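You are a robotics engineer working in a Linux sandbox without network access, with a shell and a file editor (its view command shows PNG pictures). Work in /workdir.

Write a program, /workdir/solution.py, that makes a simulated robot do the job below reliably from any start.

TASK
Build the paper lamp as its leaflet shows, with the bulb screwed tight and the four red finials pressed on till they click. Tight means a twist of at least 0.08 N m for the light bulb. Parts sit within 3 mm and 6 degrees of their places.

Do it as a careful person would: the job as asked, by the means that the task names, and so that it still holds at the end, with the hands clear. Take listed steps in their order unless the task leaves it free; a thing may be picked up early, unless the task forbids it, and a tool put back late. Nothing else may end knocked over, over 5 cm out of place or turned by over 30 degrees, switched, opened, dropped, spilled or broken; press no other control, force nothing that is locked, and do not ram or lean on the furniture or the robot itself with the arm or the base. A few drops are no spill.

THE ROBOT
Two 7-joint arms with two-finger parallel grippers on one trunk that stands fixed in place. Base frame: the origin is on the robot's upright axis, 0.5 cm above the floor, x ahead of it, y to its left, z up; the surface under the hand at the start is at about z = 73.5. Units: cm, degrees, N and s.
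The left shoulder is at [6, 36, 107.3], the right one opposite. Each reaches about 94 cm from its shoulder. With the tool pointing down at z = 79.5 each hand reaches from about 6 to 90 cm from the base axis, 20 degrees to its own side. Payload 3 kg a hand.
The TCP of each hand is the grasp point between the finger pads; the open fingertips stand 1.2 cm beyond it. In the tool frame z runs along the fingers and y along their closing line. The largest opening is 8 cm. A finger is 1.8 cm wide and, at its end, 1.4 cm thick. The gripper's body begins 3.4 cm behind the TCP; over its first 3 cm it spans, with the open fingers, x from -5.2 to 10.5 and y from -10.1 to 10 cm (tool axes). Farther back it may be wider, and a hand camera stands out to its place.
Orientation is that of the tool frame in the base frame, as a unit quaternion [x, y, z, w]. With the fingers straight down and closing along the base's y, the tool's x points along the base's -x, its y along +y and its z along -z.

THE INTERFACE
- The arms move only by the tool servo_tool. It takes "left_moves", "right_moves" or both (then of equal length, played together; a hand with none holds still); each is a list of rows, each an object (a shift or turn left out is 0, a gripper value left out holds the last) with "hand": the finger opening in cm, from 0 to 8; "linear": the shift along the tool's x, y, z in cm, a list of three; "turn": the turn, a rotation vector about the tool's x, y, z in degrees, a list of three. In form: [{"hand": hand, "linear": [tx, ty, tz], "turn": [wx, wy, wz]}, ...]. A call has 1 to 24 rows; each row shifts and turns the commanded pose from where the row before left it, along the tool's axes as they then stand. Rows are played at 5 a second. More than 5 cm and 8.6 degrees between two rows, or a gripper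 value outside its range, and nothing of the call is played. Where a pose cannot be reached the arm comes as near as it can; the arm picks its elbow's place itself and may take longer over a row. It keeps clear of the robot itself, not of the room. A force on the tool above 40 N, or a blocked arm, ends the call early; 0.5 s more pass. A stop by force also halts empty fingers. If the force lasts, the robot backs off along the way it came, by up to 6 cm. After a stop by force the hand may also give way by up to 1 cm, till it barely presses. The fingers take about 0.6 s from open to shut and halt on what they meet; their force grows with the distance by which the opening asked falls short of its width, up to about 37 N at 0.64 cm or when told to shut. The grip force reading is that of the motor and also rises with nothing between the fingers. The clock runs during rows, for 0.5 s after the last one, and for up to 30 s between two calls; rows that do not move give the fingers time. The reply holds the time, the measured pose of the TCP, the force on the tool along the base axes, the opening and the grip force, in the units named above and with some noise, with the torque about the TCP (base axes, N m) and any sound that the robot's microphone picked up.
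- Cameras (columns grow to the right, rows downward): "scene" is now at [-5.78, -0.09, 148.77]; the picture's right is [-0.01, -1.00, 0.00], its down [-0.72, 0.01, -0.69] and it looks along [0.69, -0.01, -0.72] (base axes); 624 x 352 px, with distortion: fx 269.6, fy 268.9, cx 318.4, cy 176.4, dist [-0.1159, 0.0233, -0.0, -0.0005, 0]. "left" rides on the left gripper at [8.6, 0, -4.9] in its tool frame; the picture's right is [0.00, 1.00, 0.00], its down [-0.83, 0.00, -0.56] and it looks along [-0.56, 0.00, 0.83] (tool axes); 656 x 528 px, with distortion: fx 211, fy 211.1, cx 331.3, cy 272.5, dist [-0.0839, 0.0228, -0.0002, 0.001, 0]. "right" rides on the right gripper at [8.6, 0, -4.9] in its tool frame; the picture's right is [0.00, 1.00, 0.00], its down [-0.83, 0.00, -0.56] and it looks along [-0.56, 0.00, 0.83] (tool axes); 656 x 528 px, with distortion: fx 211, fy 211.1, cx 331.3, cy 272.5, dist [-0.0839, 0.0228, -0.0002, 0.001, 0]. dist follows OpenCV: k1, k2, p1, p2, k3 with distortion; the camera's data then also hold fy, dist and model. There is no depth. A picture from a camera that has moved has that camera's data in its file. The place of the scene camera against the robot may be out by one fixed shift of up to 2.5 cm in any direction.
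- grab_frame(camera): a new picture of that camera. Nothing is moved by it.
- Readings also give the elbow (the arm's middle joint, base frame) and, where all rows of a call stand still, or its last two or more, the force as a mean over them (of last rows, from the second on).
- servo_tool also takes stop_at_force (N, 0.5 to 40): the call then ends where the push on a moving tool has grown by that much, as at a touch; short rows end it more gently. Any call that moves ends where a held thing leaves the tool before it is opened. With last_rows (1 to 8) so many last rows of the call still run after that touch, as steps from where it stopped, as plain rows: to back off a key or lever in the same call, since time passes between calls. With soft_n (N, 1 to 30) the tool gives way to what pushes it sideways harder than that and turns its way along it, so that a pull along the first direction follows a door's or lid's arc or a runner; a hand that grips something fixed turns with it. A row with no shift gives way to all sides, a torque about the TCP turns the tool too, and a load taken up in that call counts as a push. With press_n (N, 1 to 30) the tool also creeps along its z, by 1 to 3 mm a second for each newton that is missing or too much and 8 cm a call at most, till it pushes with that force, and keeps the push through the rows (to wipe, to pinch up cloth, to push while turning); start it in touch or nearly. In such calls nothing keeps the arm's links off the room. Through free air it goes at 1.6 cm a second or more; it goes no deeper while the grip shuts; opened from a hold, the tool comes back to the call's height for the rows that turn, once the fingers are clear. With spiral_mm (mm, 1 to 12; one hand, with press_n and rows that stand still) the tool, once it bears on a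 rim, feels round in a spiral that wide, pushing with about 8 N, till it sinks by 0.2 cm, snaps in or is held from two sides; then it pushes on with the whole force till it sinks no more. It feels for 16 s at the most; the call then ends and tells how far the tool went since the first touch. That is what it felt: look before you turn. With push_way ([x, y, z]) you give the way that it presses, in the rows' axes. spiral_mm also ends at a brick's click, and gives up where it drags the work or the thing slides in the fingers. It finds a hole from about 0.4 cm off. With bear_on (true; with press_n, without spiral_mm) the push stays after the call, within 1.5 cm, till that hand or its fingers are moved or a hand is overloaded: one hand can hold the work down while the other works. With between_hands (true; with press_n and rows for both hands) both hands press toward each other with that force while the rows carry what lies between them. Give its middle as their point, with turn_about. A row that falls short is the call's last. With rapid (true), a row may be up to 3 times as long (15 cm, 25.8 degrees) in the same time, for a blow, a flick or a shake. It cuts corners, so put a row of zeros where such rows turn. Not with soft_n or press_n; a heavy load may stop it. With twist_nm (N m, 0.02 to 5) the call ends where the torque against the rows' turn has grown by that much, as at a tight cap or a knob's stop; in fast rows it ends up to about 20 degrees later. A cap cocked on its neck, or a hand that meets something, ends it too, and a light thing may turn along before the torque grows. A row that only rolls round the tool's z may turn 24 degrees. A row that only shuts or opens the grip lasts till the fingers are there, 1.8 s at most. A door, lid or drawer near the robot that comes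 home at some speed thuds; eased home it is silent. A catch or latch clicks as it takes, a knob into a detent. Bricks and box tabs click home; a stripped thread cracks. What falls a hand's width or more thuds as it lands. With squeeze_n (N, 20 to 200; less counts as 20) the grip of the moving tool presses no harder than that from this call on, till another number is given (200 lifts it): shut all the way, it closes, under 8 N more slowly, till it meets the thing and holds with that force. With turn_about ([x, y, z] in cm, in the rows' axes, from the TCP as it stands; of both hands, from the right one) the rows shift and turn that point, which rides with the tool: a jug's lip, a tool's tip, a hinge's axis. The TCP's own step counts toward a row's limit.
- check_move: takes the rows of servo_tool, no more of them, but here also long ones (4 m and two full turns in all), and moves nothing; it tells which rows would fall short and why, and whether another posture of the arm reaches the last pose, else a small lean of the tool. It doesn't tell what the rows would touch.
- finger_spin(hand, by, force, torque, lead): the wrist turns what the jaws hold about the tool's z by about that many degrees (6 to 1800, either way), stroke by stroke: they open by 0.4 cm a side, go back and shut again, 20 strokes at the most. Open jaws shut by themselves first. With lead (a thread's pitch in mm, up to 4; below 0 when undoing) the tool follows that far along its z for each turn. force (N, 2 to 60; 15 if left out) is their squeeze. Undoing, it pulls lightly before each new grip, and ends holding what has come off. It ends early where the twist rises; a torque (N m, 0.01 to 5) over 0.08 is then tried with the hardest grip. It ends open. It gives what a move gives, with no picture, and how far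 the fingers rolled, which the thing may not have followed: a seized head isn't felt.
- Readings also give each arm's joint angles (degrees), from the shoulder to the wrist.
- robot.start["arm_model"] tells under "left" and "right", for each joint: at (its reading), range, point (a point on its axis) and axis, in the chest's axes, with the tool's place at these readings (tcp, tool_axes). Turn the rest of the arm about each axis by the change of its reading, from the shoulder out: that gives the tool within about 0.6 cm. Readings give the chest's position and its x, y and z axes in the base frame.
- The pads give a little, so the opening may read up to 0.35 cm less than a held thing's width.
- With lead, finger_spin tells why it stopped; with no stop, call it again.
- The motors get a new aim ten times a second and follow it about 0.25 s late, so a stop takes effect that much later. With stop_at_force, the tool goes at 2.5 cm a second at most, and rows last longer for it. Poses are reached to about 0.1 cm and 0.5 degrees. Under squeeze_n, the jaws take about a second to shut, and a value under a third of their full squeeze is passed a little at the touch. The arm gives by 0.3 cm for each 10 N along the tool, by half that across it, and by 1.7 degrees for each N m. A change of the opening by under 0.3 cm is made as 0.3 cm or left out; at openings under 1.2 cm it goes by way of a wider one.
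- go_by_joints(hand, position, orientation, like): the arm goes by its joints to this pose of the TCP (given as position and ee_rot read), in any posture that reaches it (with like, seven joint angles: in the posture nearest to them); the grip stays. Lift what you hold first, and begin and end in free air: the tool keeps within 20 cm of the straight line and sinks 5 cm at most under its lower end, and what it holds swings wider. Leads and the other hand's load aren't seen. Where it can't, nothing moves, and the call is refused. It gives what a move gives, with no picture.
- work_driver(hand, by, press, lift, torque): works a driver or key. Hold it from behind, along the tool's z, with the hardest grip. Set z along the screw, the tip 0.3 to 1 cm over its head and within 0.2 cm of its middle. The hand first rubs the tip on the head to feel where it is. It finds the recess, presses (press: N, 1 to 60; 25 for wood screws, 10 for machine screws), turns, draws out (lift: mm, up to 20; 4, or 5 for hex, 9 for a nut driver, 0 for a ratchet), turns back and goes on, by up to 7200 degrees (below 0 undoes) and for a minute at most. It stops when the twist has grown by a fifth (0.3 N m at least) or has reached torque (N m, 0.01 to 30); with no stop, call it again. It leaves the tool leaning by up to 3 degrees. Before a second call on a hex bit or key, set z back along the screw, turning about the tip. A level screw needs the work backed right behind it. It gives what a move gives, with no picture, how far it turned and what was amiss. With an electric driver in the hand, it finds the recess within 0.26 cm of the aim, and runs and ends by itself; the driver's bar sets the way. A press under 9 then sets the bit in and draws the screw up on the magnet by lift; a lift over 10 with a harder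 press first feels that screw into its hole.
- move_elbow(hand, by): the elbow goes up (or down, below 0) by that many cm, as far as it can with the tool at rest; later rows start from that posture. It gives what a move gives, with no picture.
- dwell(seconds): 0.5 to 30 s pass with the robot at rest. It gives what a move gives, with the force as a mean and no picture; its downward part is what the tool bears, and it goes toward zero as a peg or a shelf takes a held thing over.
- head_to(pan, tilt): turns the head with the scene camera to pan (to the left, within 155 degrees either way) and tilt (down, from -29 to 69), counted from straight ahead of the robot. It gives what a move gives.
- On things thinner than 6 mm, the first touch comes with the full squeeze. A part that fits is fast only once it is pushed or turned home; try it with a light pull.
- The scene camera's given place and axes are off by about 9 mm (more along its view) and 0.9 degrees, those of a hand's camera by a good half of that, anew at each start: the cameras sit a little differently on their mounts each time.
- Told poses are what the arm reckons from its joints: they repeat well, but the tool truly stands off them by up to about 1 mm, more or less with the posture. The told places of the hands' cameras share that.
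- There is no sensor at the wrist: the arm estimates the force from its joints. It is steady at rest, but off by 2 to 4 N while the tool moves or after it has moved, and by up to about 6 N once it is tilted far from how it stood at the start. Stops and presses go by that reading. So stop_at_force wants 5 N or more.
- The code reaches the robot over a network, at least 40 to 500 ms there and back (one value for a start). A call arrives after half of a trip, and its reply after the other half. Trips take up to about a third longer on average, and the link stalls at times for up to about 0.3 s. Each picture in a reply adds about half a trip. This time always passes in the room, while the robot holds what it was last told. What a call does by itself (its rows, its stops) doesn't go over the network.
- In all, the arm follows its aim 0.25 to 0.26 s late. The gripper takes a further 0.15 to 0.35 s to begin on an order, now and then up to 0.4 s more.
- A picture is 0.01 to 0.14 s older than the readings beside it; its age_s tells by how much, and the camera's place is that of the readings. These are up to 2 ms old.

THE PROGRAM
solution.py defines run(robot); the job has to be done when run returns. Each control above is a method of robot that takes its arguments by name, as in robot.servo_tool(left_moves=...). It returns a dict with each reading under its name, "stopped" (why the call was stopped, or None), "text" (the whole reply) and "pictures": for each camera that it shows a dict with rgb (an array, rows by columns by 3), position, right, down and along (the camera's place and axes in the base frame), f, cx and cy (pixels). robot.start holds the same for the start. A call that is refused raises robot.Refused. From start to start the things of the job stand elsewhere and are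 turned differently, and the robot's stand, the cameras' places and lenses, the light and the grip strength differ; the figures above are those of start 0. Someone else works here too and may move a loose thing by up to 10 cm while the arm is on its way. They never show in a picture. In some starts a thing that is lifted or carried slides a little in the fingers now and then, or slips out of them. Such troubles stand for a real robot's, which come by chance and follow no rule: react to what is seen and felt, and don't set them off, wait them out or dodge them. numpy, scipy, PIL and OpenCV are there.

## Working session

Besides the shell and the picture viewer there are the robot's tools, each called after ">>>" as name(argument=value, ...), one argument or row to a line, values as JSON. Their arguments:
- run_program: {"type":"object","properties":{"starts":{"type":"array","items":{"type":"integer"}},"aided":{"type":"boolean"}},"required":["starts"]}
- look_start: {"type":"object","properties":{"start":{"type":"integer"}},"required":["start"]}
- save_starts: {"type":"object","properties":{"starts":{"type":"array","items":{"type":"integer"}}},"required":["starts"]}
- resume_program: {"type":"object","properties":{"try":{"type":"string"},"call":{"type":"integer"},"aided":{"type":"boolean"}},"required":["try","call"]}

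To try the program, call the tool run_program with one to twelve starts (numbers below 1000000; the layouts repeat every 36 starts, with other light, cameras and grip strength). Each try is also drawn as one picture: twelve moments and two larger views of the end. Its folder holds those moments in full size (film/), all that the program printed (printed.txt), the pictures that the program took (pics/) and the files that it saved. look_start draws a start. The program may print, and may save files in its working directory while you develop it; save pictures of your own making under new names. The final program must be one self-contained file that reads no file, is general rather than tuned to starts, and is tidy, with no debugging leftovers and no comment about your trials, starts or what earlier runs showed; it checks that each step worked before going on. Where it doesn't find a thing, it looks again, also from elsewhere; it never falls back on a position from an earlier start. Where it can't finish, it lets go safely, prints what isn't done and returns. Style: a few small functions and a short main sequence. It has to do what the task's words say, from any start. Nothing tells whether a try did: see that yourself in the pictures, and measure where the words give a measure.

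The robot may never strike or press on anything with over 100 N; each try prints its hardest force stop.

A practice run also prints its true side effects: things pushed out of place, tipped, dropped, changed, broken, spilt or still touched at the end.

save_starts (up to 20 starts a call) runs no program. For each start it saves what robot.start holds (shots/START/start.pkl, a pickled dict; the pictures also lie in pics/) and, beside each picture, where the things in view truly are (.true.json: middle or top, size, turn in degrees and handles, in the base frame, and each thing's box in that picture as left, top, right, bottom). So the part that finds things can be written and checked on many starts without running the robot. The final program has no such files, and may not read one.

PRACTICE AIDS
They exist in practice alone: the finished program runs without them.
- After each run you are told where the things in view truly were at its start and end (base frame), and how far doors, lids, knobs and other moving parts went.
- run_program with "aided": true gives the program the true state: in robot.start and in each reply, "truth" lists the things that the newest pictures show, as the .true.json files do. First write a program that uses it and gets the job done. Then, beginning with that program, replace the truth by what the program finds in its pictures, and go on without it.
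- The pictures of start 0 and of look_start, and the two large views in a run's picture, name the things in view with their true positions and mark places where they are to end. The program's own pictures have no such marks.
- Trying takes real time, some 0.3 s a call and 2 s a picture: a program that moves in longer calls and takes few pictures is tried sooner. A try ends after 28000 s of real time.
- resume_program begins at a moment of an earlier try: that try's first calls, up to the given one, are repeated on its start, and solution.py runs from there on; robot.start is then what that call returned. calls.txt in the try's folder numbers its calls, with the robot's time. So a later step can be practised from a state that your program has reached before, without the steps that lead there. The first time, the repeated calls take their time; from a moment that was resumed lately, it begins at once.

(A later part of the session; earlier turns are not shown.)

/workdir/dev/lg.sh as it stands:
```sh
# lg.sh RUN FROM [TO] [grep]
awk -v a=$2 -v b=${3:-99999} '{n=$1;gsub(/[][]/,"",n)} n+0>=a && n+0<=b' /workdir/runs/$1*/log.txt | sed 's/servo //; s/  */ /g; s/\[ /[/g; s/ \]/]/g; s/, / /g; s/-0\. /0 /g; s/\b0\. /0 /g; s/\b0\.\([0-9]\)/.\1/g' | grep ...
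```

>>> run_program(
  starts=[204,212,213,215,216,218],
  aided=true,
)

```text
start 204: the program ran to its end; ended at 6259 s after 2510 calls; force stops 0; side effects: none; picture: runs/049_start204/film.png
truly, at the start (base frame, cm): lamp plinth middle [75.3, -11.4, 77.8], turned -91.0 degrees; grooved post middle [83.5, 21.4, 84.7], turned -91.0 degrees; grooved post middle [83.4, 15.2, 84.7], turned -1.0 degrees; grooved post middle [83.3, 9.0, 84.7], turned -1.0 degrees; grooved post middle [83.1, 2.8, 84.7], turned -91.0 degrees; paper panel middle [77.0, -28.2, 82.6], turned 179.0 degrees; paper panel middle [76.8, -33.8, 82.6], turned 179.0 degrees; paper panel middle [76.7, -39.4, 82.6], turned 179.0 degrees; paper panel middle [76.6, -45.0, 82.6], turned 179.0 degrees; top frame middle [65.2, 21.5, 75.8], turned 13.0 degrees; light bulb middle [55.0, -7.6, 76.4], turned 119.0 degrees; red finial middle [59.8, -3.6, 76.4], turned -54.0 degrees; red finial middle [67.5, -27.4, 76.4], turned -7.0 degrees; red finial middle [74.8, -22.9, 76.4], turned 78.0 degrees; blue work board middle [71.3, -11.3, 75.5], turned -91.0 degrees
truly, at the end (base frame, cm): lamp plinth middle [75.3, -11.4, 77.8], turned -91.0 degrees; grooved post middle [69.0, -17.5, 86.4], turned -2.0 degrees; grooved post middle [69.3, -4.9, 86.4], turned -92.0 degrees; grooved post middle [81.4, -17.8, 86.4], turned 89.0 degrees; grooved post middle [81.7, -5.4, 86.4], turned 179.0 degrees; paper panel middle [81.5, -11.6, 85.9], turned -91.0 degrees; paper panel middle [71.7, -11.5, 81.2], turned -95.0 degrees; paper panel middle [75.4, -5.2, 85.9], turned -2.0 degrees; paper panel middle [73.1, -14.9, 84.6], turned -166.0 degrees; top frame middle [65.2, 21.5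, 75.8], turned 13.0 degrees; light bulb middle [55.0, -7.6, 76.4], turned 119.0 degrees; red finial middle [59.8, -3.6, 76.4], turned -54.0 degrees; red finial middle [67.5, -27.4, 76.4], turned -7.0 degrees; red finial middle [75.7, -46.7, 76.4], turned -154.0 degrees; red finial middle [57.1, -27.0, 76.4], turned -87.0 degrees; folded yellow t-shirt middle [71.1, -73.2, 77.3], turned -90.0 degrees
DROP ! DROP ! GIVEUP ! ! GIVEUP ! GIVEUP ! GIVEUP ! GIVEUP ! GIVEUP ! GIVEUP ! GIVEUP ! GIVEUP ! GIVEUP ! GIVEUP ! GIVEUP FLAT The lamp is built.
END calls 2510 clock 6259 cpu 2058

start 212: the program ran to its end; ended at 562 s after 345 calls; force stops 0; side effects: none; picture: runs/049_start212/film.png
truly, at the start (base frame, cm): lamp plinth middle [63.4, 5.1, 78.4], turned -96.0 degrees; grooved post middle [74.0, 37.2, 85.3], turned -96.0 degrees; grooved post middle [73.4, 31.0, 85.3], turned -6.0 degrees; grooved post middle [72.8, 24.8, 85.3], turned -6.0 degrees; grooved post middle [72.2, 18.7, 85.3], turned -96.0 degrees; paper panel middle [63.7, -11.8, 83.2], turned 174.0 degrees; paper panel middle [63.2, -17.4, 83.2], turned 174.0 degrees; paper panel middle [62.6, -23.0, 83.2], turned 174.0 degrees; paper panel middle [62.1, -28.5, 83.2], turned 174.0 degrees; top frame middle [57.5, 37.3, 76.4], turned -123.0 degrees; light bulb middle [44.2, 4.8, 77.2], turned 13.0 degrees; red finial middle [43.9, 0.8, 77.0], turned -13.0 degrees; red finial middle [46.6, -29.6, 77.0], turned -151.0 degrees; red finial middle [43.9, -14.9, 77.0], turned -63.0 degrees; red finial middle [42.2, -28.1, 77.0], turned 52.0 degrees; blue work board middle [59.4, 5.5, 76.1], turned -96.0 degrees
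truly, at the end (base frame, cm): lamp plinth middle [63.4, 5.1, 78.4], turned -96.0 degrees; grooved post middle [56.6, -0.5, 87.0], turned -7.0 degrees; grooved post middle [57.8, 11.8, 87.0], turned -97.0 degrees; grooved post middle [69.0, -1.7, 87.0], turned 85.0 degrees; grooved post middle [70.2, 10.6, 87.0], turned 175.0 degrees; paper panel middle [63.9, 11.2, 86.5], turned 174.0 degrees; paper panel middle [49.3, -14.7, 77.5], turned 109.0 degrees; paper panel middle [69.6, 4.4, 86.5], turned 84.0 degrees; paper panel middle [63.4, -9.9, 77.6], turned 81.0 degrees; top frame middle [57.5, 37.3, 76.4], turned -123.0 degrees; light bulb middle [44.2, 4.8, 77.2], turned 13.0 degrees; red finial middle [43.9, 0.8, 77.0], turned -13.0 degrees; red finial middle [46.6, -29.6, 77.0], turned -151.0 degrees; red finial middle [42.2, -28.1, 77.0], turned 52.0 degrees; blue work board middle [59.4, 5.5, 76.1], turned -96.0 degrees; paper lamp leaflet middle [90.6, -3.0, 88.1], turned -93.0 degrees
DROP ! DROP ! DROP ! FLAT FLAT The lamp is built.
END calls 345 clock 561 cpu 101

start 213: the program ran to its end; ended at 624 s after 356 calls; force stops 0; side effects: an panel on the floor; picture: runs/049_start213/film.png
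truly, at the start (base frame, cm): lamp plinth middle [60.5, -19.7, 77.1], turned -19.0 degrees; grooved post middle [74.7, 8.4, 84.0], turned -104.0 degrees; grooved post middle [73.2, 2.4, 84.0], turned -14.0 degrees; grooved post middle [71.7, -3.6, 84.0], turned -14.0 degrees; grooved post middle [70.2, -9.6, 84.0], turned -104.0 degrees; paper panel middle [57.5, -38.3, 81.9], turned 166.0 degrees; paper panel middle [56.2, -43.7, 81.9], turned 166.0 degrees; paper panel middle [54.8, -49.2, 81.9], turned 166.0 degrees; paper panel middle [53.5, -54.6, 81.9], turned 166.0 degrees; top frame middle [57.6, 7.6, 75.2], turned 2.0 degrees; light bulb middle [45.5, -15.0, 75.9], turned -52.0 degrees; red finial middle [49.5, -60.6, 74.8], turned -158.0 degrees; red finial middle [43.9, -45.1, 75.7], turned 87.0 degrees; red finial middle [39.1, -19.6, 75.7], turned -24.0 degrees; red finial middle [48.3, -33.8, 75.7], turned -165.0 degrees; blue work board middle [55.6, -20.8, 74.8], turned -104.0 degrees
truly, at the end (base frame, cm): lamp plinth middle [60.5, -19.7, 77.1], turned -19.0 degrees; grooved post middle [52.6, -23.5, 85.7], turned -19.0 degrees; grooved post middle [64.3, -27.6, 85.7], turned 70.0 degrees; grooved post middle [56.7, -11.8, 85.7], turned -109.0 degrees; grooved post middle [68.4, -15.9, 85.7], turned 161.0 degrees; paper panel middle [14.7, -22.7, 2.9], turned -58.0 degrees; paper panel middle [66.4, -21.7, 85.2], turned 71.0 degrees; paper panel middle [51.3, -36.4, 76.8], turned -174.0 degrees; paper panel middle [62.5, -13.9, 85.2], turned 161.0 degrees; top frame middle [57.6, 7.6, 75.2], turned 2.0 degrees; light bulb middle [45.5, -15.0, 75.9], turned -52.0 degrees; red finial middle [49.5, -60.6, 74.8], turned -158.0 degrees; red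 finial middle [43.9, -45.1, 75.7], turned 87.0 degrees; red finial middle [39.1, -19.6, 75.7], turned -24.0 degrees; red finial middle [48.3, -33.8, 75.7], turned -164.0 degrees; blue work board middle [55.6, -20.8, 74.8], turned -104.0 degrees
DROP ! DROP ! FLAT FLAT The lamp is built.
END calls 356 clock 624 cpu 99

start 215: the program ran to its end; ended at 577 s after 300 calls; force stops 0; side effects: none; picture: runs/049_start215/film.png
truly, at the start (base frame, cm): lamp plinth middle [66.8, -0.6, 78.1], turned -93.0 degrees; grooved post middle [75.9, 32.0, 85.0], turned -93.0 degrees; grooved post middle [75.6, 25.8, 85.0], turned -3.0 degrees; grooved post middle [75.3, 19.6, 85.0], turned -3.0 degrees; grooved post middle [75.0, 13.4, 85.0], turned -93.0 degrees; paper panel middle [67.9, -17.4, 82.9], turned 177.0 degrees; paper panel middle [67.7, -23.0, 82.9], turned 177.0 degrees; paper panel middle [67.4, -28.6, 82.9], turned 177.0 degrees; paper panel middle [67.1, -34.2, 82.9], turned 177.0 degrees; top frame middle [58.8, 37.5, 76.1], turned 134.0 degrees; light bulb middle [50.5, 15.4, 76.9], turned 99.0 degrees; red finial middle [67.4, -37.3, 76.7], turned -150.0 degrees; red finial middle [56.5, -24.6, 76.7], turned -118.0 degrees; red finial middle [51.8, 7.5, 76.7], turned -7.0 degrees; red finial middle [48.0, -11.3, 76.7], turned -134.0 degrees; blue work board middle [62.8, -0.4, 75.8], turned -93.0 degrees
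truly, at the end (base frame, cm): lamp plinth middle [66.8, -0.6, 78.1], turned -93.0 degrees; grooved post middle [60.3, -6.4, 86.7], turned -3.0 degrees; grooved post middle [60.9, 6.0, 86.7], turned -93.0 degrees; grooved post middle [72.7, -7.0, 86.7], turned 87.0 degrees; grooved post middle [73.3, 5.3, 86.7], turned 178.0 degrees; paper panel middle [64.4, -18.7, 77.3], turned 124.0 degrees; paper panel middle [73.0, -0.8, 86.2], turned 87.0 degrees; paper panel middle [67.1, 5.6, 86.2], turned 177.0 degrees; paper panel middle [66.5, -6.7, 86.2], turned -3.0 degrees; top frame middle [58.8, 37.5, 76.1], turned 134.0 degrees; light bulb middle [50.6, 15.4, 76.9], turned 99.0 degrees; red finial middle [67.4, -37.3, 76.7], turned -150.0 degrees; red finial middle [56.5, -24.6, 76.7], turned -118.0 degrees; red finial middle [51.8, 7.5, 76.7], turned -7.0 degrees; red finial middle [48.0, -11.3, 76.7], turned -134.0 degrees; blue work board middle [62.8, -0.4, 75.8], turned -93.0 degrees
DROP ! FLAT The lamp is built.
END calls 300 clock 576 cpu 70

start 216: the program ran to its end; ended at 1286 s after 619 calls; force stops 0; side effects: an panel on the floor; picture: runs/049_start216/film.png
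truly, at the start (base frame, cm): lamp plinth middle [64.8, 0.0, 76.8], turned -159.0 degrees; grooved post middle [78.5, 37.3, 83.7], turned -82.0 degrees; grooved post middle [79.4, 31.2, 83.7], turned 8.0 degrees; grooved post middle [80.3, 25.1, 83.7], turned 8.0 degrees; grooved post middle [81.2, 18.9, 83.7], turned -82.0 degrees; paper panel middle [80.2, -12.7, 81.6], turned -172.0 degrees; paper panel middle [81.0, -18.2, 81.6], turned -172.0 degrees; paper panel middle [81.8, -23.8, 81.6], turned -172.0 degrees; paper panel middle [82.6, -29.3, 81.6], turned -172.0 degrees; top frame middle [63.2, 39.7, 74.8], turned -44.0 degrees; light bulb middle [70.4, 24.2, 75.6], turned 82.0 degrees; red finial middle [72.1, 18.1, 75.4], turned 120.0 degrees; red finial middle [61.1, -16.3, 75.4], turned -156.0 degrees; red finial middle [64.3, -34.2, 75.4], turned 90.0 degrees; red finial middle [87.3, -12.9, 75.4], turned -81.0 degrees; blue work board middle [71.8, 3.0, 74.5], turned -82.0 degrees
truly, at the end (base frame, cm): lamp plinth middle [64.8, 0.0, 76.8], turned -159.0 degrees; grooved post middle [56.8, 3.6, 85.4], turned -69.0 degrees; grooved post middle [61.2, -8.0, 85.4], turned 21.0 degrees; grooved post middle [68.4, 8.0, 85.4], turned -159.0 degrees; grooved post middle [72.8, -3.5, 85.4], turned 111.0 degrees; paper panel middle [39.6, -60.2, -0.5], turned -136.0 degrees; paper panel middle [85.1, -15.8, 76.6], turned -103.0 degrees; paper panel middle [70.6, 2.3, 84.9], turned 111.0 degrees; paper panel middle [67.0, -5.8, 84.9], turned -159.0 degrees; top frame middle [63.2, 39.7, 74.8], turned -44.0 degrees; light bulb middle [70.4, 24.2, 75.6], turned 82.0 degrees; red finial middle [72.1, 18.1, 75.4], turned 120.0 degrees; red finial middle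 [61.1, -16.3, 75.4], turned -156.0 degrees; red finial middle [64.3, -34.2, 75.4], turned 90.0 degrees; blue work board middle [71.8, 3.0, 74.5], turned -82.0 degrees; paper lamp leaflet middle [103.3, 5.4, 86.5], turned -91.0 degrees
! DROP ! GIVEUP ! DROP ! FLAT The lamp is built.
END calls 619 clock 1286 cpu 320

start 218: the program ran to its end; ended at 1662 s after 890 calls; force stops 0; side effects: none; picture: runs/049_start218/film.png
truly, at the start (base frame, cm): lamp plinth middle [60.6, -8.9, 77.3], turned -97.0 degrees; grooved post middle [71.9, 23.0, 84.2], turned -97.0 degrees; grooved post middle [71.2, 16.8, 84.2], turned -7.0 degrees; grooved post middle [70.5, 10.7, 84.2], turned -7.0 degrees; grooved post middle [69.8, 4.5, 84.2], turned -97.0 degrees; paper panel middle [60.7, -25.8, 82.1], turned 173.0 degrees; paper panel middle [60.0, -31.3, 82.1], turned 173.0 degrees; paper panel middle [59.4, -36.9, 82.1], turned 173.0 degrees; paper panel middle [58.7, -42.5, 82.1], turned 173.0 degrees; top frame middle [52.9, 25.7, 75.3], turned -2.0 degrees; light bulb middle [40.4, -8.2, 76.1], turned 28.0 degrees; red finial middle [42.9, -19.3, 75.9], turned 94.0 degrees; red finial middle [37.1, -33.2, 75.9], turned -43.0 degrees; red finial middle [48.2, -31.9, 75.9], turned 128.0 degrees; red finial middle [66.9, -38.2, 75.9], turned 73.0 degrees; blue work board middle [56.7, -8.4, 75.0], turned -97.0 degrees
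truly, at the end (base frame, cm): lamp plinth middle [60.6, -8.9, 77.3], turned -97.0 degrees; grooved post middle [53.7, -14.3, 85.9], turned -6.0 degrees; grooved post middle [55.2, -2.0, 85.9], turned -97.0 degrees; grooved post middle [66.1, -15.8, 85.9], turned 84.0 degrees; grooved post middle [67.5, -3.5, 85.9], turned 173.0 degrees; paper panel middle [67.2, -37.7, 80.9], turned 132.0 degrees; paper panel middle [65.4, -27.0, 76.5], turned -141.0 degrees; paper panel middle [59.5, -37.6, 82.8], turned 173.0 degrees; paper panel middle [57.5, -40.5, 83.7], turned 160.0 degrees; top frame middle [52.9, 25.7, 75.3], turned -2.0 degrees; light bulb middle [40.3, -8.3, 76.1], turned 13.0 degrees; red finial middle [42.9, -19.3, 75.9], turned 94.0 degrees; red finial middle [37.1, -33.2, 75.9], turned -43.0 degrees; red finial middle [48.2, -31.9, 75.9], turned 128.0 degrees; red finial middle [66.8, -38.3, 75.9], turned 73.0 degrees; folded yellow t-shirt middle [50.6, -70.0, 76.8], turned -95.0 degrees
DROP ! DROP ! ! ! ! ! ! ! DROP ! ! Stopping: the fingers met something by the panel. Not done: panel, frame, finial.
END calls 890 clock 1662 cpu 392
```

```bash
cd /workdir && for s in 204 212 213 215 216 218; do echo "-- $s"; sh dev/lg.sh 049_start$s 0 9999 "DROP|FLAT|SEARCHED|GIVEUP|TROUBLE (a|the [^p])" | cut -c1-100; done
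```

```text
-- 204
[333] DROP panel [2.14 -13.38 18.21]
[356] SEARCHED panel [.57 -.29 6.16] tilt90 err .1 true tilt 90
[435] DROP panel [1.34 -12.16 19.87]
[598] TROUBLE a panel is nowhere to be seen ['install' 'advance' 'advance' 'search' 'search']
[598] SEARCHED panel LOST [3.83 -6.03 29.06] tilt0 err 19.9 true tilt 74
[598] GIVEUP panel
[777] TROUBLE a panel is nowhere to be seen ['install' 'advance' 'advance' 'search' 'search']
[777] SEARCHED panel LOST [2.07 -6.31 28.97] tilt2 err 19.8 true tilt 74
[777] GIVEUP panel
[953] TROUBLE a panel is nowhere to be seen ['install' 'advance' 'advance' 'search' 'search']
[953] SEARCHED panel LOST [1.47 -6.69 28.92] tilt5 err 19.8 true tilt 74
[953] GIVEUP panel
[1120] TROUBLE a panel is nowhere to be seen ['install' 'advance' 'advance' 'search' 'search']
[1120] SEARCHED panel LOST [1.47 -6.69 28.92] tilt5 err 19.8 true tilt 74
[1120] GIVEUP panel
[1295] TROUBLE a panel is nowhere to be seen ['install' 'advance' 'advance' 'search' 'search']
[1295] SEARCHED panel LOST [1.33 -6.98 28.91] tilt7 err 19.8 true tilt 74
[1295] GIVEUP panel
[1468] TROUBLE a panel is nowhere to be seen ['install' 'advance' 'advance' 'search' 'search']
[1468] SEARCHED panel LOST [1.33 -6.98 28.91] tilt7 err 19.8 true tilt 74
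[1468] GIVEUP panel
[1643] TROUBLE a panel is nowhere to be seen ['install' 'advance' 'advance' 'search' 'search']
[1643] SEARCHED panel LOST [1.31 -7.23 28.88] tilt9 err 19.9 true tilt 74
[1643] GIVEUP panel
[1817] TROUBLE a panel is nowhere to be seen ['install' 'advance' 'advance' 'search' 'search']
[1817] SEARCHED panel LOST [1.69 -7.5 28.86] tilt10 err 19.9 true tilt 74
[1817] GIVEUP panel
[1990] TROUBLE a panel is nowhere to be seen ['install' 'advance' 'advance' 'search' 'search']
[1990] SEARCHED panel LOST [1.69 -7.5 28.86] tilt10 err 19.9 true tilt 74
[1990] GIVEUP panel
[2162] TROUBLE a panel is nowhere to be seen ['install' 'advance' 'advance' 'search' 'search']
[2162] SEARCHED panel LOST [1.69 -7.5 28.86] tilt10 err 19.9 true tilt 74
[2162] GIVEUP panel
[2333] TROUBLE a panel is nowhere to be seen ['install' 'advance' 'advance' 'search' 'search']
[2333] SEARCHED panel LOST [1.69 -7.5 28.86] tilt10 err 19.9 true tilt 74
[2333] GIVEUP panel
[2510] TROUBLE a panel is nowhere to be seen ['install' 'advance' 'advance' 'search' 'search']
[2510] SEARCHED panel LOST [1.51 -8.2 28.74] tilt15 err 19.9 true tilt 74
[2510] GIVEUP panel
[2510] FLAT [.49 -.22 6.16] normal [-.06 -.49 .87] axis [.99 -.11 .01]
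-- 212
[179] DROP panel [5.99 -16.52 2.49]
[203] SEARCHED panel [-3.96 -9.03 5.27] tilt90 err .2 true tilt 90
[214] DROP panel [6.35 -16.29 15.69]
[230] SEARCHED panel [-8.01 -20.99 1.71] tilt79 err .1 true tilt 78
[329] DROP panel [4.72 -29.64 6.49]
[345] SEARCHED panel [5.49 -14.8 1.91] tilt90 err .1 true tilt 90
[345] FLAT [-8.05 -20.9 1.78] normal [.17 .09 .98] axis [-.9 -.4 .19]
[345] FLAT [5.49 -14.8 1.91] normal [0 0 -1.] axis [-1. .05 0.]
-- 213
[229] DROP panel [.2 -16.63 6.04]
[267] SEARCHED panel [22.39 -16.15 -.56] tilt90 err 19.1 true tilt 0
[306] DROP panel [6. -27.67 2.38]
[327] SEARCHED panel [-.41 -16.18 2.28] tilt87 err .1 true tilt 88
[356] FLAT [22.39 -16.15 -.56] normal [.01 0 1.] axis [0 -1. 0.]
[356] FLAT [-.41 -16.18 2.28] normal [.14 0 .99] axis [-.33 .94 .05]
-- 215
[197] DROP panel [2.05 -8.21 13.33]
[217] SEARCHED panel [1.68 -16.35 5.94] tilt78 err .4 true tilt 103
[300] FLAT [1.68 -16.35 5.94] normal [.74 -.46 -.49] axis [.62 .76 .21]
-- 216
[138] SEARCHED post [11.47 20.62 9.56] tilt0 err .1 true tilt 0
[246] DROP panel [-5.58 -15.81 27.54]
[404] TROUBLE a panel is nowhere to be seen ['install' 'advance' 'advance' 'search' 'search']
[404] SEARCHED panel LOST [-10.96 -12.01 42.64] tilt5 err 40.5 true tilt 2
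[404] GIVEUP panel
[523] SEARCHED panel [22.37 -6.16 -.52] tilt90 err 24.3 true tilt 2
[540] DROP panel [5.42 -20.82 4.17]
[562] SEARCHED panel [10.43 -20.55 2.41] tilt90 err .1 true tilt 90
[619] FLAT [10.43 -20.55 2.41] normal [.04 .1 -.99] axis [.93 -.36 0.]
-- 218
[220] DROP panel [4.13 -15.24 8.28]
[236] SEARCHED panel [.99 -10.08 6.86] tilt25 err .1 true tilt 25
[249] DROP panel [3.74 -17.16 11.78]
[373] SEARCHED panel [22.38 -6.06 -.48] tilt90 err 19.9 true tilt 24
[634] SEARCHED panel [10.6 -18.15 1.9] tilt90 err .1 true tilt 90
[641] TROUBLE the fingers met something by the panel ['advance' 'transfer' 'transfer' 'transfer' 're
[708] SEARCHED panel [5.97 -28.16 7.46] tilt4 err .1 true tilt 4
[774] SEARCHED panel [5.98 -28.17 7.47] tilt4 err .1 true tilt 4
[784] TROUBLE the fingers met something by the panel ['advance' 'transfer' 'transfer' 'transfer' 're
[828] SEARCHED panel [13.84 -28.07 6.29] tilt77 err .1 true tilt 103
[839] DROP panel [5.98 -33.35 2.49]
[876] SEARCHED panel [4.55 -31.92 9.12] tilt1 err .1 true tilt 2
[883] TROUBLE the fingers met something by the panel ['advance' 'transfer' 'transfer' 'transfer' 're
[890] TROUBLE the fingers met something by the panel ['advance' 'transfer' 'transfer' 'transfer' 're
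```

```bash
cd /workdir && diff -r src dev/src_048; wc -l src/* && cat dev/build.py && ls runs | tail -5
```

```text
diff -r src/c_plan.py dev/src_048/c_plan.py
137,138c137
<         level = (abs(T[:, 2, 1]) < 0.45) | (part.name == "panel")    # a leaning panel needs slanting jaws
<         some = np.flatnonzero((T[:, 2, 2] < -0.45) & level & (arm.strain(T) < 1)
---
>         some = np.flatnonzero((T[:, 2, 2] < -0.45) & (abs(T[:, 2, 1]) < 0.45) & (arm.strain(T) < 1)
  287 src/a_model.py
  137 src/b_arm.py
  295 src/c_plan.py
  261 src/d_see.py
  130 src/e_find.py
  258 src/f_handle.py
 1368 total
import sys,glob,pickle
s=''.join(open(f).read() for f in sorted(glob.glob('/workdir/src/[a-z]_*.py')))
if sys.argv[1:]!=['final']:
    R=None;a=sys.argv[1:]
    ex=[x for x in a if x.endswith('.py')];a=[x for x in a if x not in ex]
    if a:
        n=int(a[1]);R=pickle.dumps((n,pickle.load(open(f'/workdir/runs/{a[0]}/dump.pkl','rb'))[1][n]))
    s+=open('/workdir/dev/tail.py').read()+f'\n_RESUME={R!r}\n'+''.join(open(x).read() for x in ex)
open('/workdir/solution.py','w').write(s)
compile(s,'s','exec')
049_start212
049_start213
049_start215
049_start216
049_start218
```

```bash
cd /workdir && cat src/a_model* src/b_arm*
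```

```text
"""Builds the paper lamp on its plinth: bulb, four posts, four panels, top frame, four finials.

Every thing has a known shape and a pose that is fitted to the hand cameras' pictures. The same
shapes tell which grasps and ways are clear. Poses are 4 x 4 matrices; units are cm and degrees.
"""
import re
from collections import namedtuple
from copy import copy
from functools import cache
from itertools import product

import cv2
import numpy as np
from numpy.linalg import inv, norm
from scipy.spatial import KDTree
from scipy.spatial.transform import Rotation

RANDOM = np.random.default_rng(0)


class Trouble(Exception):
    """A step did not work."""


# ---------------------------------------------------------------- poses

def pose(x=0, y=0, z=0, yaw=0, pitch=0, roll=0):
    T = np.eye(4)
    T[:3, :3] = Rotation.from_euler("ZYX", [yaw, pitch, roll], degrees=True).as_matrix()
    T[:3, 3] = x, y, z
    return T


def apply(T, points):
    return np.asarray(points) @ T[..., :3, :3].swapaxes(-1, -2) + T[..., None, :3, 3]


def raised(T, height):
    T = T.copy()
    T[..., 2, 3] += height
    return T


def between(a, b, share):
    change = inv(a) @ b
    part = pose(*share * change[:3, 3])
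    part[:3, :3] = Rotation.from_rotvec(share * turn_of(change), degrees=True).as_matrix()
    return a @ part


def turn_of(T):
    return Rotation.from_matrix(T[:3, :3]).as_rotvec(degrees=True)


def unit(v):
    return v / (norm(v, axis=-1, keepdims=True) + 1e-12)


def dot(a, b):
    return (a * b).sum(-1)


def across(v, axis):
    """The direction nearest to v that is square to the axis."""
    return unit(v - dot(v, unit(axis))[..., None] * unit(axis))


UP = np.array([0, 0, 1])
DOWN = pose(pitch=180)
QUARTERS = [pose(yaw=a) for a in (0, 90, 180, 270)]


# ---------------------------------------------------------------- shapes

class Shape:
    """Boxes that block and hide; sharp edges (point, direction, weight); round skin (point, normal)."""

    def __init__(self):
        self.boxes, self.edges, self.skin = [], np.zeros((0, 7)), np.zeros((0, 6))

    def solid(self, half_x, half_y, low, high, x=0, y=0):
        self.boxes.append(np.array([[x - half_x, y - half_y, low], [x + half_x, y + half_y, high]]))
        return self

    def line(self, a, b):
        way = np.subtract(b, a)
        steps = np.linspace(0, 1, 2 * int(norm(way) / 0.2) + 3)[1::2, None]
        weight = min(1, 3 / norm(way))
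        self.edges = np.r_[self.edges, np.c_[a + steps * way, 0 * steps + [*unit(way), weight]]]

    def outline(self, corners, *levels):
        for a, b in zip(corners, np.roll(corners, 1, 0)):
            for z in levels:
                self.line([*a, z], [*b, z])
            if len(levels) > 1:
                self.line([*a, levels[0]], [*a, levels[1]])
        return self

    def box(self, half_x, half_y, low, high, x=0, y=0):
        self.outline(rectangle(half_x, half_y, x, y), low, high)
        return self.solid(half_x, half_y, low, high, x, y)

    def turned(self, heights, radii):
        slants = np.arctan2(-np.diff(radii), np.diff(heights))
        knots = np.c_[np.repeat(radii, 2)[1:-1], np.repeat(heights, 2)[1:-1], np.repeat(slants, 2)]
        r, z, slant = np.concatenate([np.linspace(a, b, int(norm(b - a) / 0.08) + 1, endpoint=False)
                                      for a, b in zip(knots, knots[1:])]).T
        out, up = np.cos(slant), np.sin(slant)
        self.skin = np.concatenate([np.c_[x * r, y * r, z, x * out, y * out, up] for x, y in circle(1, count=72)])
        return self

    @property
    def core(self):
        """Points well inside the boxes."""
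        return np.concatenate([0.4 * corners_of(box) + 0.6 * box.mean(0) for box in self.boxes])

    @cache
    def cloud(self, gap):
        """Points all over the boxes, at most gap apart."""
        axes = [[np.linspace(a, b, int((b - a) / gap) + 2) for a, b in box.T] for box in self.boxes]
        return np.array([p for box, grid in zip(self.boxes, axes) for p in product(*grid)
                         if (p == box).any()])


def corners_of(box):
    return np.array(list(product(*box.T)))


def rectangle(half_x, half_y, x=0, y=0):
    return np.array([[1, 1], [-1, 1], [-1, -1], [1, -1]]) * [half_x, half_y] + [x, y]


def circle(radius, x=0, y=0, count=32):
    angles = np.arange(count) * 2 * np.pi / count
    return np.c_[x + radius * np.cos(angles), y + radius * np.sin(angles)]


@cache
def fingers(opening):
    shape = Shape()
    for side in (1, -1):
        shape.solid(0.9, 0.7, -0.6, 1.2, y=side * (opening / 2 + 0.7))
        shape.solid(1.05, 1.3, -3.7, -1.2, y=side * (opening / 2 + 1.3))
    return shape


def kit_shapes():
    board = Shape().box(17, 38, TABLE, 0).box(2.4, 12.4, 0, 1.5, 11.5, 23.7)
    board.box(0.7, 10.95, 0, 1.6, 2.5, -24.9).box(0.7, 10.95, 0, 1.6, 9.5, -24.9)
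    board.solid(1.8, 1.8, 0, 1.6, -5, 13.5).outline(circle(1.8, -5, 13.5), 1.6)
    plinth = Shape().box(9, 9, 0, 1.36).box(8.4, 8.4, 1.36, 3.2).solid(1.5, 1.5, 3.2, 5.16)
    plinth.outline(circle(0.87), 5.16).outline(circle(1.62), 5.16)
    frame = Shape().outline(rectangle(7.8, 7.8), 0, 1.4).outline(rectangle(4.6, 4.6), 0, 1.4)
    for x, y in rectangle(PITCH, PITCH):
        plinth.outline(rectangle(0.735, 0.735, x, y), 3.2)
        frame.outline(circle(0.52, x, y), 1.4)
    for side in (PITCH, -PITCH):
        frame.solid(1.6, 7.8, 0, 1.4, x=side).solid(7.8, 1.6, 0, 1.4, y=side)
    groove = [[1.2, -1.2], [1.2, -0.38], [0.7, -0.38], [0.7, 0.38], [1.2, 0.38]]
    post = Shape().box(0.7, 0.7, 0, 1.4).solid(0.4, 0.4, 16.4, 18.9)
    for half_x, half_y, x, y in [(0.95, 0.95, -0.25, -0.25), (0.41, 0.41, 0.79, 0.79),
                                 (1.2, 0.41, 0, -0.79), (0.41, 1.2, -0.79, 0)]:
        post.solid(half_x, half_y, 1.4, 16.4, x, y)
    post.outline([[-1.2, -1.2], *groove, [1.2, 1.2], *np.flip(groove)], 1.4, 16.4)
    post.turned([16.4, 18.6, 18.9], [0.45, 0.45, 0.27])
    bulb = Shape().solid(0.8, 0.8, 0, 3.2).solid(1.5, 1.5, 3.2, 6.3)
    bulb.turned([0, 0.15, 1.75, 1.85, 2.8, 4, 4.7, 5.5, 6.23, 6.58],
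                [0, 0.7, 0.75, 0.85, 1.12, 1.75, 1.84, 1.72, 1.17, 0])
    finial = Shape().solid(1, 1, 0, 2.4)
    finial.turned([0, 0.03, 1.35, 1.7, 2, 2.25, 2.4, 2.5], [0.9, 1.05, 1.09, 1, 0.83, 0.58, 0.3, 0])
    leaflet = Shape().outline(rectangle(14.85, 21, x=14.85), 0)
    for x in np.arange(1.5, 30, 3):
        leaflet.solid(1.6, 21.5, -1, 0, x=x)
    return dict(board=board, plinth=plinth, frame=frame, post=post, bulb=bulb, finial=finial,
                panel=Shape().box(5.45, 0.3, 0, 14.9), leaflet=leaflet,
                room=Shape().solid(70, 5, 0, 100, y=WALL + 5).solid(70, 15, 0, 4, y=-CLUTTER - 15))


def grasps(holds, yaws, leans=range(-60, 61, 10), backs=(0,)):
    """Tool poses in a part's frame: each hold, turned round the part, leaning and drawn back."""
    turned = [pose(yaw=yaw) @ hold for hold, yaw in product(holds, yaws)]
    leaning = [pose(pitch=lean) @ pose(z=back) @ DOWN for lean, back in product(leans, backs)]
    return [a @ b for a, b in product(turned, leaning)]


def touches(yaws, leans):
    """Tool poses in which the fingertips just reach down to the origin."""
    return [raised(T, 0.9 * abs(T[2, 0])) for T in grasps([pose()], yaws, leans, [1.2])]


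TABLE = -0.9    # the table's top, from the board's top
WALL = 59       # the wall on the left, from the board's middle
CLUTTER = 51    # the same for other people's things on the right
PITCH = 6.2     # from the lamp's middle to a post's, along either side
SHAPES = kit_shapes()
HAND = (Shape().solid(2.3, 10.4, -7, -3.6).solid(3.2, 10.4, -11, -7).solid(1.1, 1.7, -8, -4.4, x=-4.1)
        .solid(4.5, 9, -20, -11.5))
HAND_POINTS = np.r_[HAND.cloud(2), Shape().solid(1.8, 2.2, -9, -4.1, x=9.3).cloud(2)]
ROUND, SQUARE = range(0, 360, 15), range(0, 360, 90)

GRASPS = dict(
    bulb=grasps([pose(z=4.75, roll=a) for a in range(-40, 41, 20)], ROUND, range(-100, 101, 10), [0.3])
    + grasps([pose(z=3.3, roll=77)], ROUND, ROUND, [0.3]),
    post=grasps([pose(z=15.7)], SQUARE) + grasps([pose(z=15.1)], SQUARE, range(-90, 91, 10), (0.8, 1.4))
    + grasps([pose(z=z) for z in (5, 9, 13)], SQUARE, (60, 90, 120), [0.7]),
    panel=grasps([pose(x, 0, z) for x in (0, -2, 2, -4.4, 4.4) for z in (14.1, 14.8)], (0, 180)),
    frame=grasps([pose(0, y, z) for y in (PITCH, -PITCH) for z in (1.4, 1.7)], SQUARE),
    finial=grasps([pose(x, 0, 1.45) for x in (0, -0.5, 0.5)], range(0, 360, 10), range(-60, 61, 5), (0, 0.85)))

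# The parts in the leaflet's order. A part's origin is the end that goes in first, over `depth` cm.
# Each seat lists its equivalent poses on the plinth; `lying` is how the part lies on the board.
Kind = namedtuple("Kind", "width squeeze middle depth lying seats")
KINDS = dict(
    bulb=Kind(3.6, 20, 4.75, 0.8, pose(z=1.83, pitch=76.5) @ pose(z=-4.75),
              [[pose(z=4.45, yaw=a) for a in ROUND[::2]]]),
    post=Kind(2.4, 200, 8.9, 1.4, pose(-8.9, 0, 1.2, pitch=90),
              [[q @ pose(-PITCH, -PITCH, 1.8)] for q in QUARTERS]),
    panel=Kind(0.58, 200, 7.45, 15, pose(7.45, 0, 0.3, -90, 0, 90),
               [[q @ pose(0, PITCH, 3.2, a) for a in (0, 180)] for q in QUARTERS]),
    frame=Kind(3.2, 200, 0.7, 2.5, pose(), [[raised(q, 18.2) for q in QUARTERS]]),
    finial=Kind(2.1, 200, 1.2, 0.9, pose(),
                [[q @ pose(PITCH, PITCH, 19.8, a) for a in ROUND[::2]] for q in QUARTERS]))
RACKS = dict(post=[pose(11.5, 14.4 + 6.2 * i, 0.1) for i in range(4)],
             panel=[pose(6, -16.5 - 5.6 * i) for i in range(4)])


class Thing:
    """A shape, or a place for one, that rides on a base: the board, the plinth, a hand or none."""

    def __init__(self, name, local, base=None, lost=False):
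        self.name, self.shape, self.kind = name, SHAPES[name], KINDS.get(name)
        self.local, self.base, self.lost = local, base, lost
        self.unsure = self.done = False

    @property
    def T(self):
        return self.base.T @ self.local if self.base else self.local

    @property
    def middle(self):
        return self.T[:3, 3] + self.T[:3, 2] * (self.kind.middle if self.kind else 0)

    @property
    def upright(self):
        return self.T[2, 2] > 0.97

    @property
    def held(self):
        return isinstance(self.base, Arm)

    @property
    def seated(self):
        return bool(self.base) and self.base.name == "plinth"

    def width(self, grasp):
        """How wide it is between the jaws; only the bulb is ever taken end to end."""
        return np.where(abs(grasp[..., 2, 1]) > 0.9, 6.5, self.kind.width)

    def put(self, T, base=None):
        self.local, self.base = inv(base.T) @ T if base else T, base

    def pivot(self):
        """The frame in which its pose is corrected: the hand's, or a level one at its foot or middle."""
        if self.held:
            return self.base.T
        x, y, _ = self.T[:3, 1]
        return pose(*self.T[:3, 3] if self.upright else self.middle, np.degrees(np.arctan2(-x, y)))


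class World:
    """The arms, and the things as they were last seen."""

    def __init__(self, robot):
        reading, self.sounds, self.mishaps = dict(robot.start), set(), 0
        self.arms = [Arm(robot, reading, self.sounds, name, side) for name, side in (("left", 1), ("right", -1))]
        ahead = pose(60, 0, 75)    # the middle of the arms' reach on the table, where the search begins
        self.board, self.plinth = Thing("board", ahead), Thing("plinth", ahead)
        self.things = [self.board, Thing("room", pose(), self.board)]
        self.things += [Thing(name, T, self.board) for name in RACKS for T in RACKS[name]]

    def named(self, name):
        return [thing for thing in self.things if thing.name == name]

    def on_board(self, T):
        return (inv(self.board.T) @ T)[..., :3, 3]


# ---------------------------------------------------------------- arms

UPPER_ARM, FOREARM = 32.7, 39.3
UNDERARM = np.array([(*point, side) for side in np.linspace(-5.5, 12.5, 7)
                     for point in [*circle(5.2, count=12)[4:8], *product(range(0, 30, 3), [5.2])]])
Limb = namedtuple("Limb", "wrist elbow inward span bend")    # inward: from the tool's axis to the wrist


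class Arm:
    def __init__(self, robot, reading, sounds, name, side):
        self.robot, self.reading, self.sounds, self.name, self.side = robot, reading, sounds, name, side
        self.shoulder = np.array([6, 36 * side, 107.3])
        self.load, self.opening, self.parked = None, self.width, False
        self.aim, self.readings = self.T, 1
        self.told_mount = inv(self.T) @ camera_pose(reading["pictures"][name])
        self.mount = self.told_mount

    @property
    def T(self):
        T = pose(*self.reading[self.name + "_position"])
        T[:3, :3] = Rotation.from_quat(self.reading[self.name + "_ee_rot"]).as_matrix()
        return T

    @property
    def width(self):
        return self.reading[self.name + "_grip_width"]

    def limb(self, position, axis):
        """How the arm stands, with its elbow upright, for a tool's position and pointing axis."""
        hub, bend = position - 20.7 * axis, 1
        back = self.shoulder - hub + 20 * UP
        for _ in range(3):
            inward = across(back, axis)
            wrist = hub + 8.8 * inward
            out = wrist - self.shoulder
            span = norm(out, axis=-1, keepdims=True)
            along = ((span ** 2 + UPPER_ARM ** 2 - FOREARM ** 2) / (2 * span)).clip(-UPPER_ARM, UPPER_ARM)
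            elbow = self.shoulder + along * unit(out) + np.sqrt(UPPER_ARM ** 2 - along ** 2) * across(UP, out)
            over = across(UP + unit(out * [1, 1, 0]), elbow - wrist)
            back, bend = unit(elbow - wrist) + 0.2 * over, np.minimum(bend, -dot(axis, over))
        return Limb(wrist, elbow, inward, span[..., 0], bend)

    def posture(self, T):
        """Position, pointing axis and last joint's angle: what changes evenly in a move."""
        inward = self.limb(T[..., :3, 3], T[..., :3, 2]).inward
        roll = self.side * np.degrees(np.arctan2(dot(inward, T[..., :3, 1]), dot(inward, T[..., :3, 0])))
        return np.concatenate([T[..., :3, 3], T[..., :3, 2], ((roll + 225) % 360 - 225)[..., None]], -1)

    def tool(self, posture):
        position, axis = posture[..., :3], unit(posture[..., 3:6])
        inward, roll = self.limb(position, axis).inward, np.radians(self.side * posture[..., 6:])
        x = np.cos(roll) * inward - np.sin(roll) * np.cross(axis, inward)
        T = np.tile(np.eye(4), (*x.shape[:-1], 1, 1))
        T[..., :3, :] = np.stack([x, np.cross(axis, x), axis, position], -1)
        return T

    def strain(self, T):
        """Grows to 1 toward the arm's limits: of its span, of the wrist's bend and roll, and at the trunk."""
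        limb, roll = self.limb(T[..., :3, 3], T[..., :3, 2]), self.posture(T)[..., 6]
        return np.max([(abs(limb.span - 50) - 11.5) / 10, (0.62 - limb.bend) / 0.2, (abs(roll + 45) - 102) / 60,
                       (24 - norm(limb.elbow[..., :2], axis=-1)) / 4], 0)

    def forearm(self, T):
        """Points under the wrist and the forearm, and points round the elbow."""
        wrist, elbow, inward, _, _ = self.limb(T[..., :3, 3], T[..., :3, 2])
        back, hinge = unit(elbow - 8 * UP - wrist), np.cross(T[..., :3, 2], inward)
        under = UNDERARM @ np.stack([back, unit(np.cross(back, hinge)), -self.side * hinge], -2)
        return wrist[..., None, :] + under, elbow[..., None, :] + np.c_[circle(10.5, count=12), [0] * 12]

    def tips(self):
        """Points on the fingers and on what they hold, in the tool's frame."""
        points = fingers(self.opening).cloud(1)
        return np.r_[points, apply(self.load.local, self.load.shape.cloud(1.5))] if self.load else points

    def call(self, control, **arguments):
        """Rows go on from the commanded pose; this keeps track of it, averaging over the readings."""
        try:
            reply = getattr(self.robot, control)(**arguments)
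        except self.robot.Refused as refusal:
            self.aim = self.T
            raise Trouble(f"the {self.name} arm refuses: {refusal}") from None
        self.reading.update(reply)
        self.sounds.update(re.findall(r"\w+", str(reply.get("heard", ""))))
        miss = inv(self.aim) @ self.T
        followed = not reply["stopped"] and norm(miss[:3, 3]) < 0.3 and norm(turn_of(miss)) < 1.2
        self.readings = min(self.readings + 1, 5) if followed and control == "servo_tool" else 1
        self.aim = between(self.aim, self.T, 1 / self.readings)
        self.check_load()
        return reply

    def check_load(self):
        part = self.load
        if part and abs(self.width - self.opening) > 0.1 + 0.25 * self.opening ** 0.5:
            part.put(part.T)
            part.lost, self.load = True, None
            self.grip(max(self.opening, self.width) + PLAY)
            raise Trouble(f"the {part.name} is not in the {self.name} hand")

    def play(self, poses, **options):
        """One row for each pose."""
        for start in range(0, len(poses), 24):
            rows = []
            for T in poses[start:start + 24]:
                change, self.aim = inv(self.aim) @ T, T
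                rows.append(dict(linear=change[:3, 3].tolist(), turn=turn_of(change).tolist()))
            reply = self.call("servo_tool", **{self.name + "_moves": rows}, **options)
            if reply["stopped"] or not np.allclose(self.aim, T, atol=[0.005] * 3 + [0.2]):
                break
        return reply

    def move(self, *poses, step=4.6, **options):
        """Goes straight from pose to pose, in rows of at most step cm."""
        path = []
        for a, b in zip((self.aim, *poses), poses):
            count = int(max(norm((b - a)[:3, 3]) / step, norm(turn_of(inv(a) @ b)) / 8.2)) + 1
            path += [between(a, b, (i + 1) / count) for i in range(count)]
        return self.play(path + path[-1:], **options)

    def grip(self, opening, squeeze=200):
        self.call("servo_tool", **{self.name + "_moves": [dict(hand=float(min(opening, 8)))]}, squeeze_n=squeeze)
        self.opening = self.width

    def look(self):
        """A new view. Its camera pose also tells the tool's pose, more finely than the readings."""
        picture = self.robot.grab_frame(camera=self.name)["pictures"][self.name]
        T = camera_pose(picture) @ inv(self.told_mount)
        self.reading[self.name + "_position"] = T[:3, 3]
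        self.reading[self.name + "_ee_rot"] = Rotation.from_matrix(T[:3, :3]).as_quat()
        return View(self, picture)


def camera_pose(picture):
    T = np.eye(4)
    T[:3] = np.transpose([picture[key] for key in ("right", "down", "along", "position")])
    return T
```

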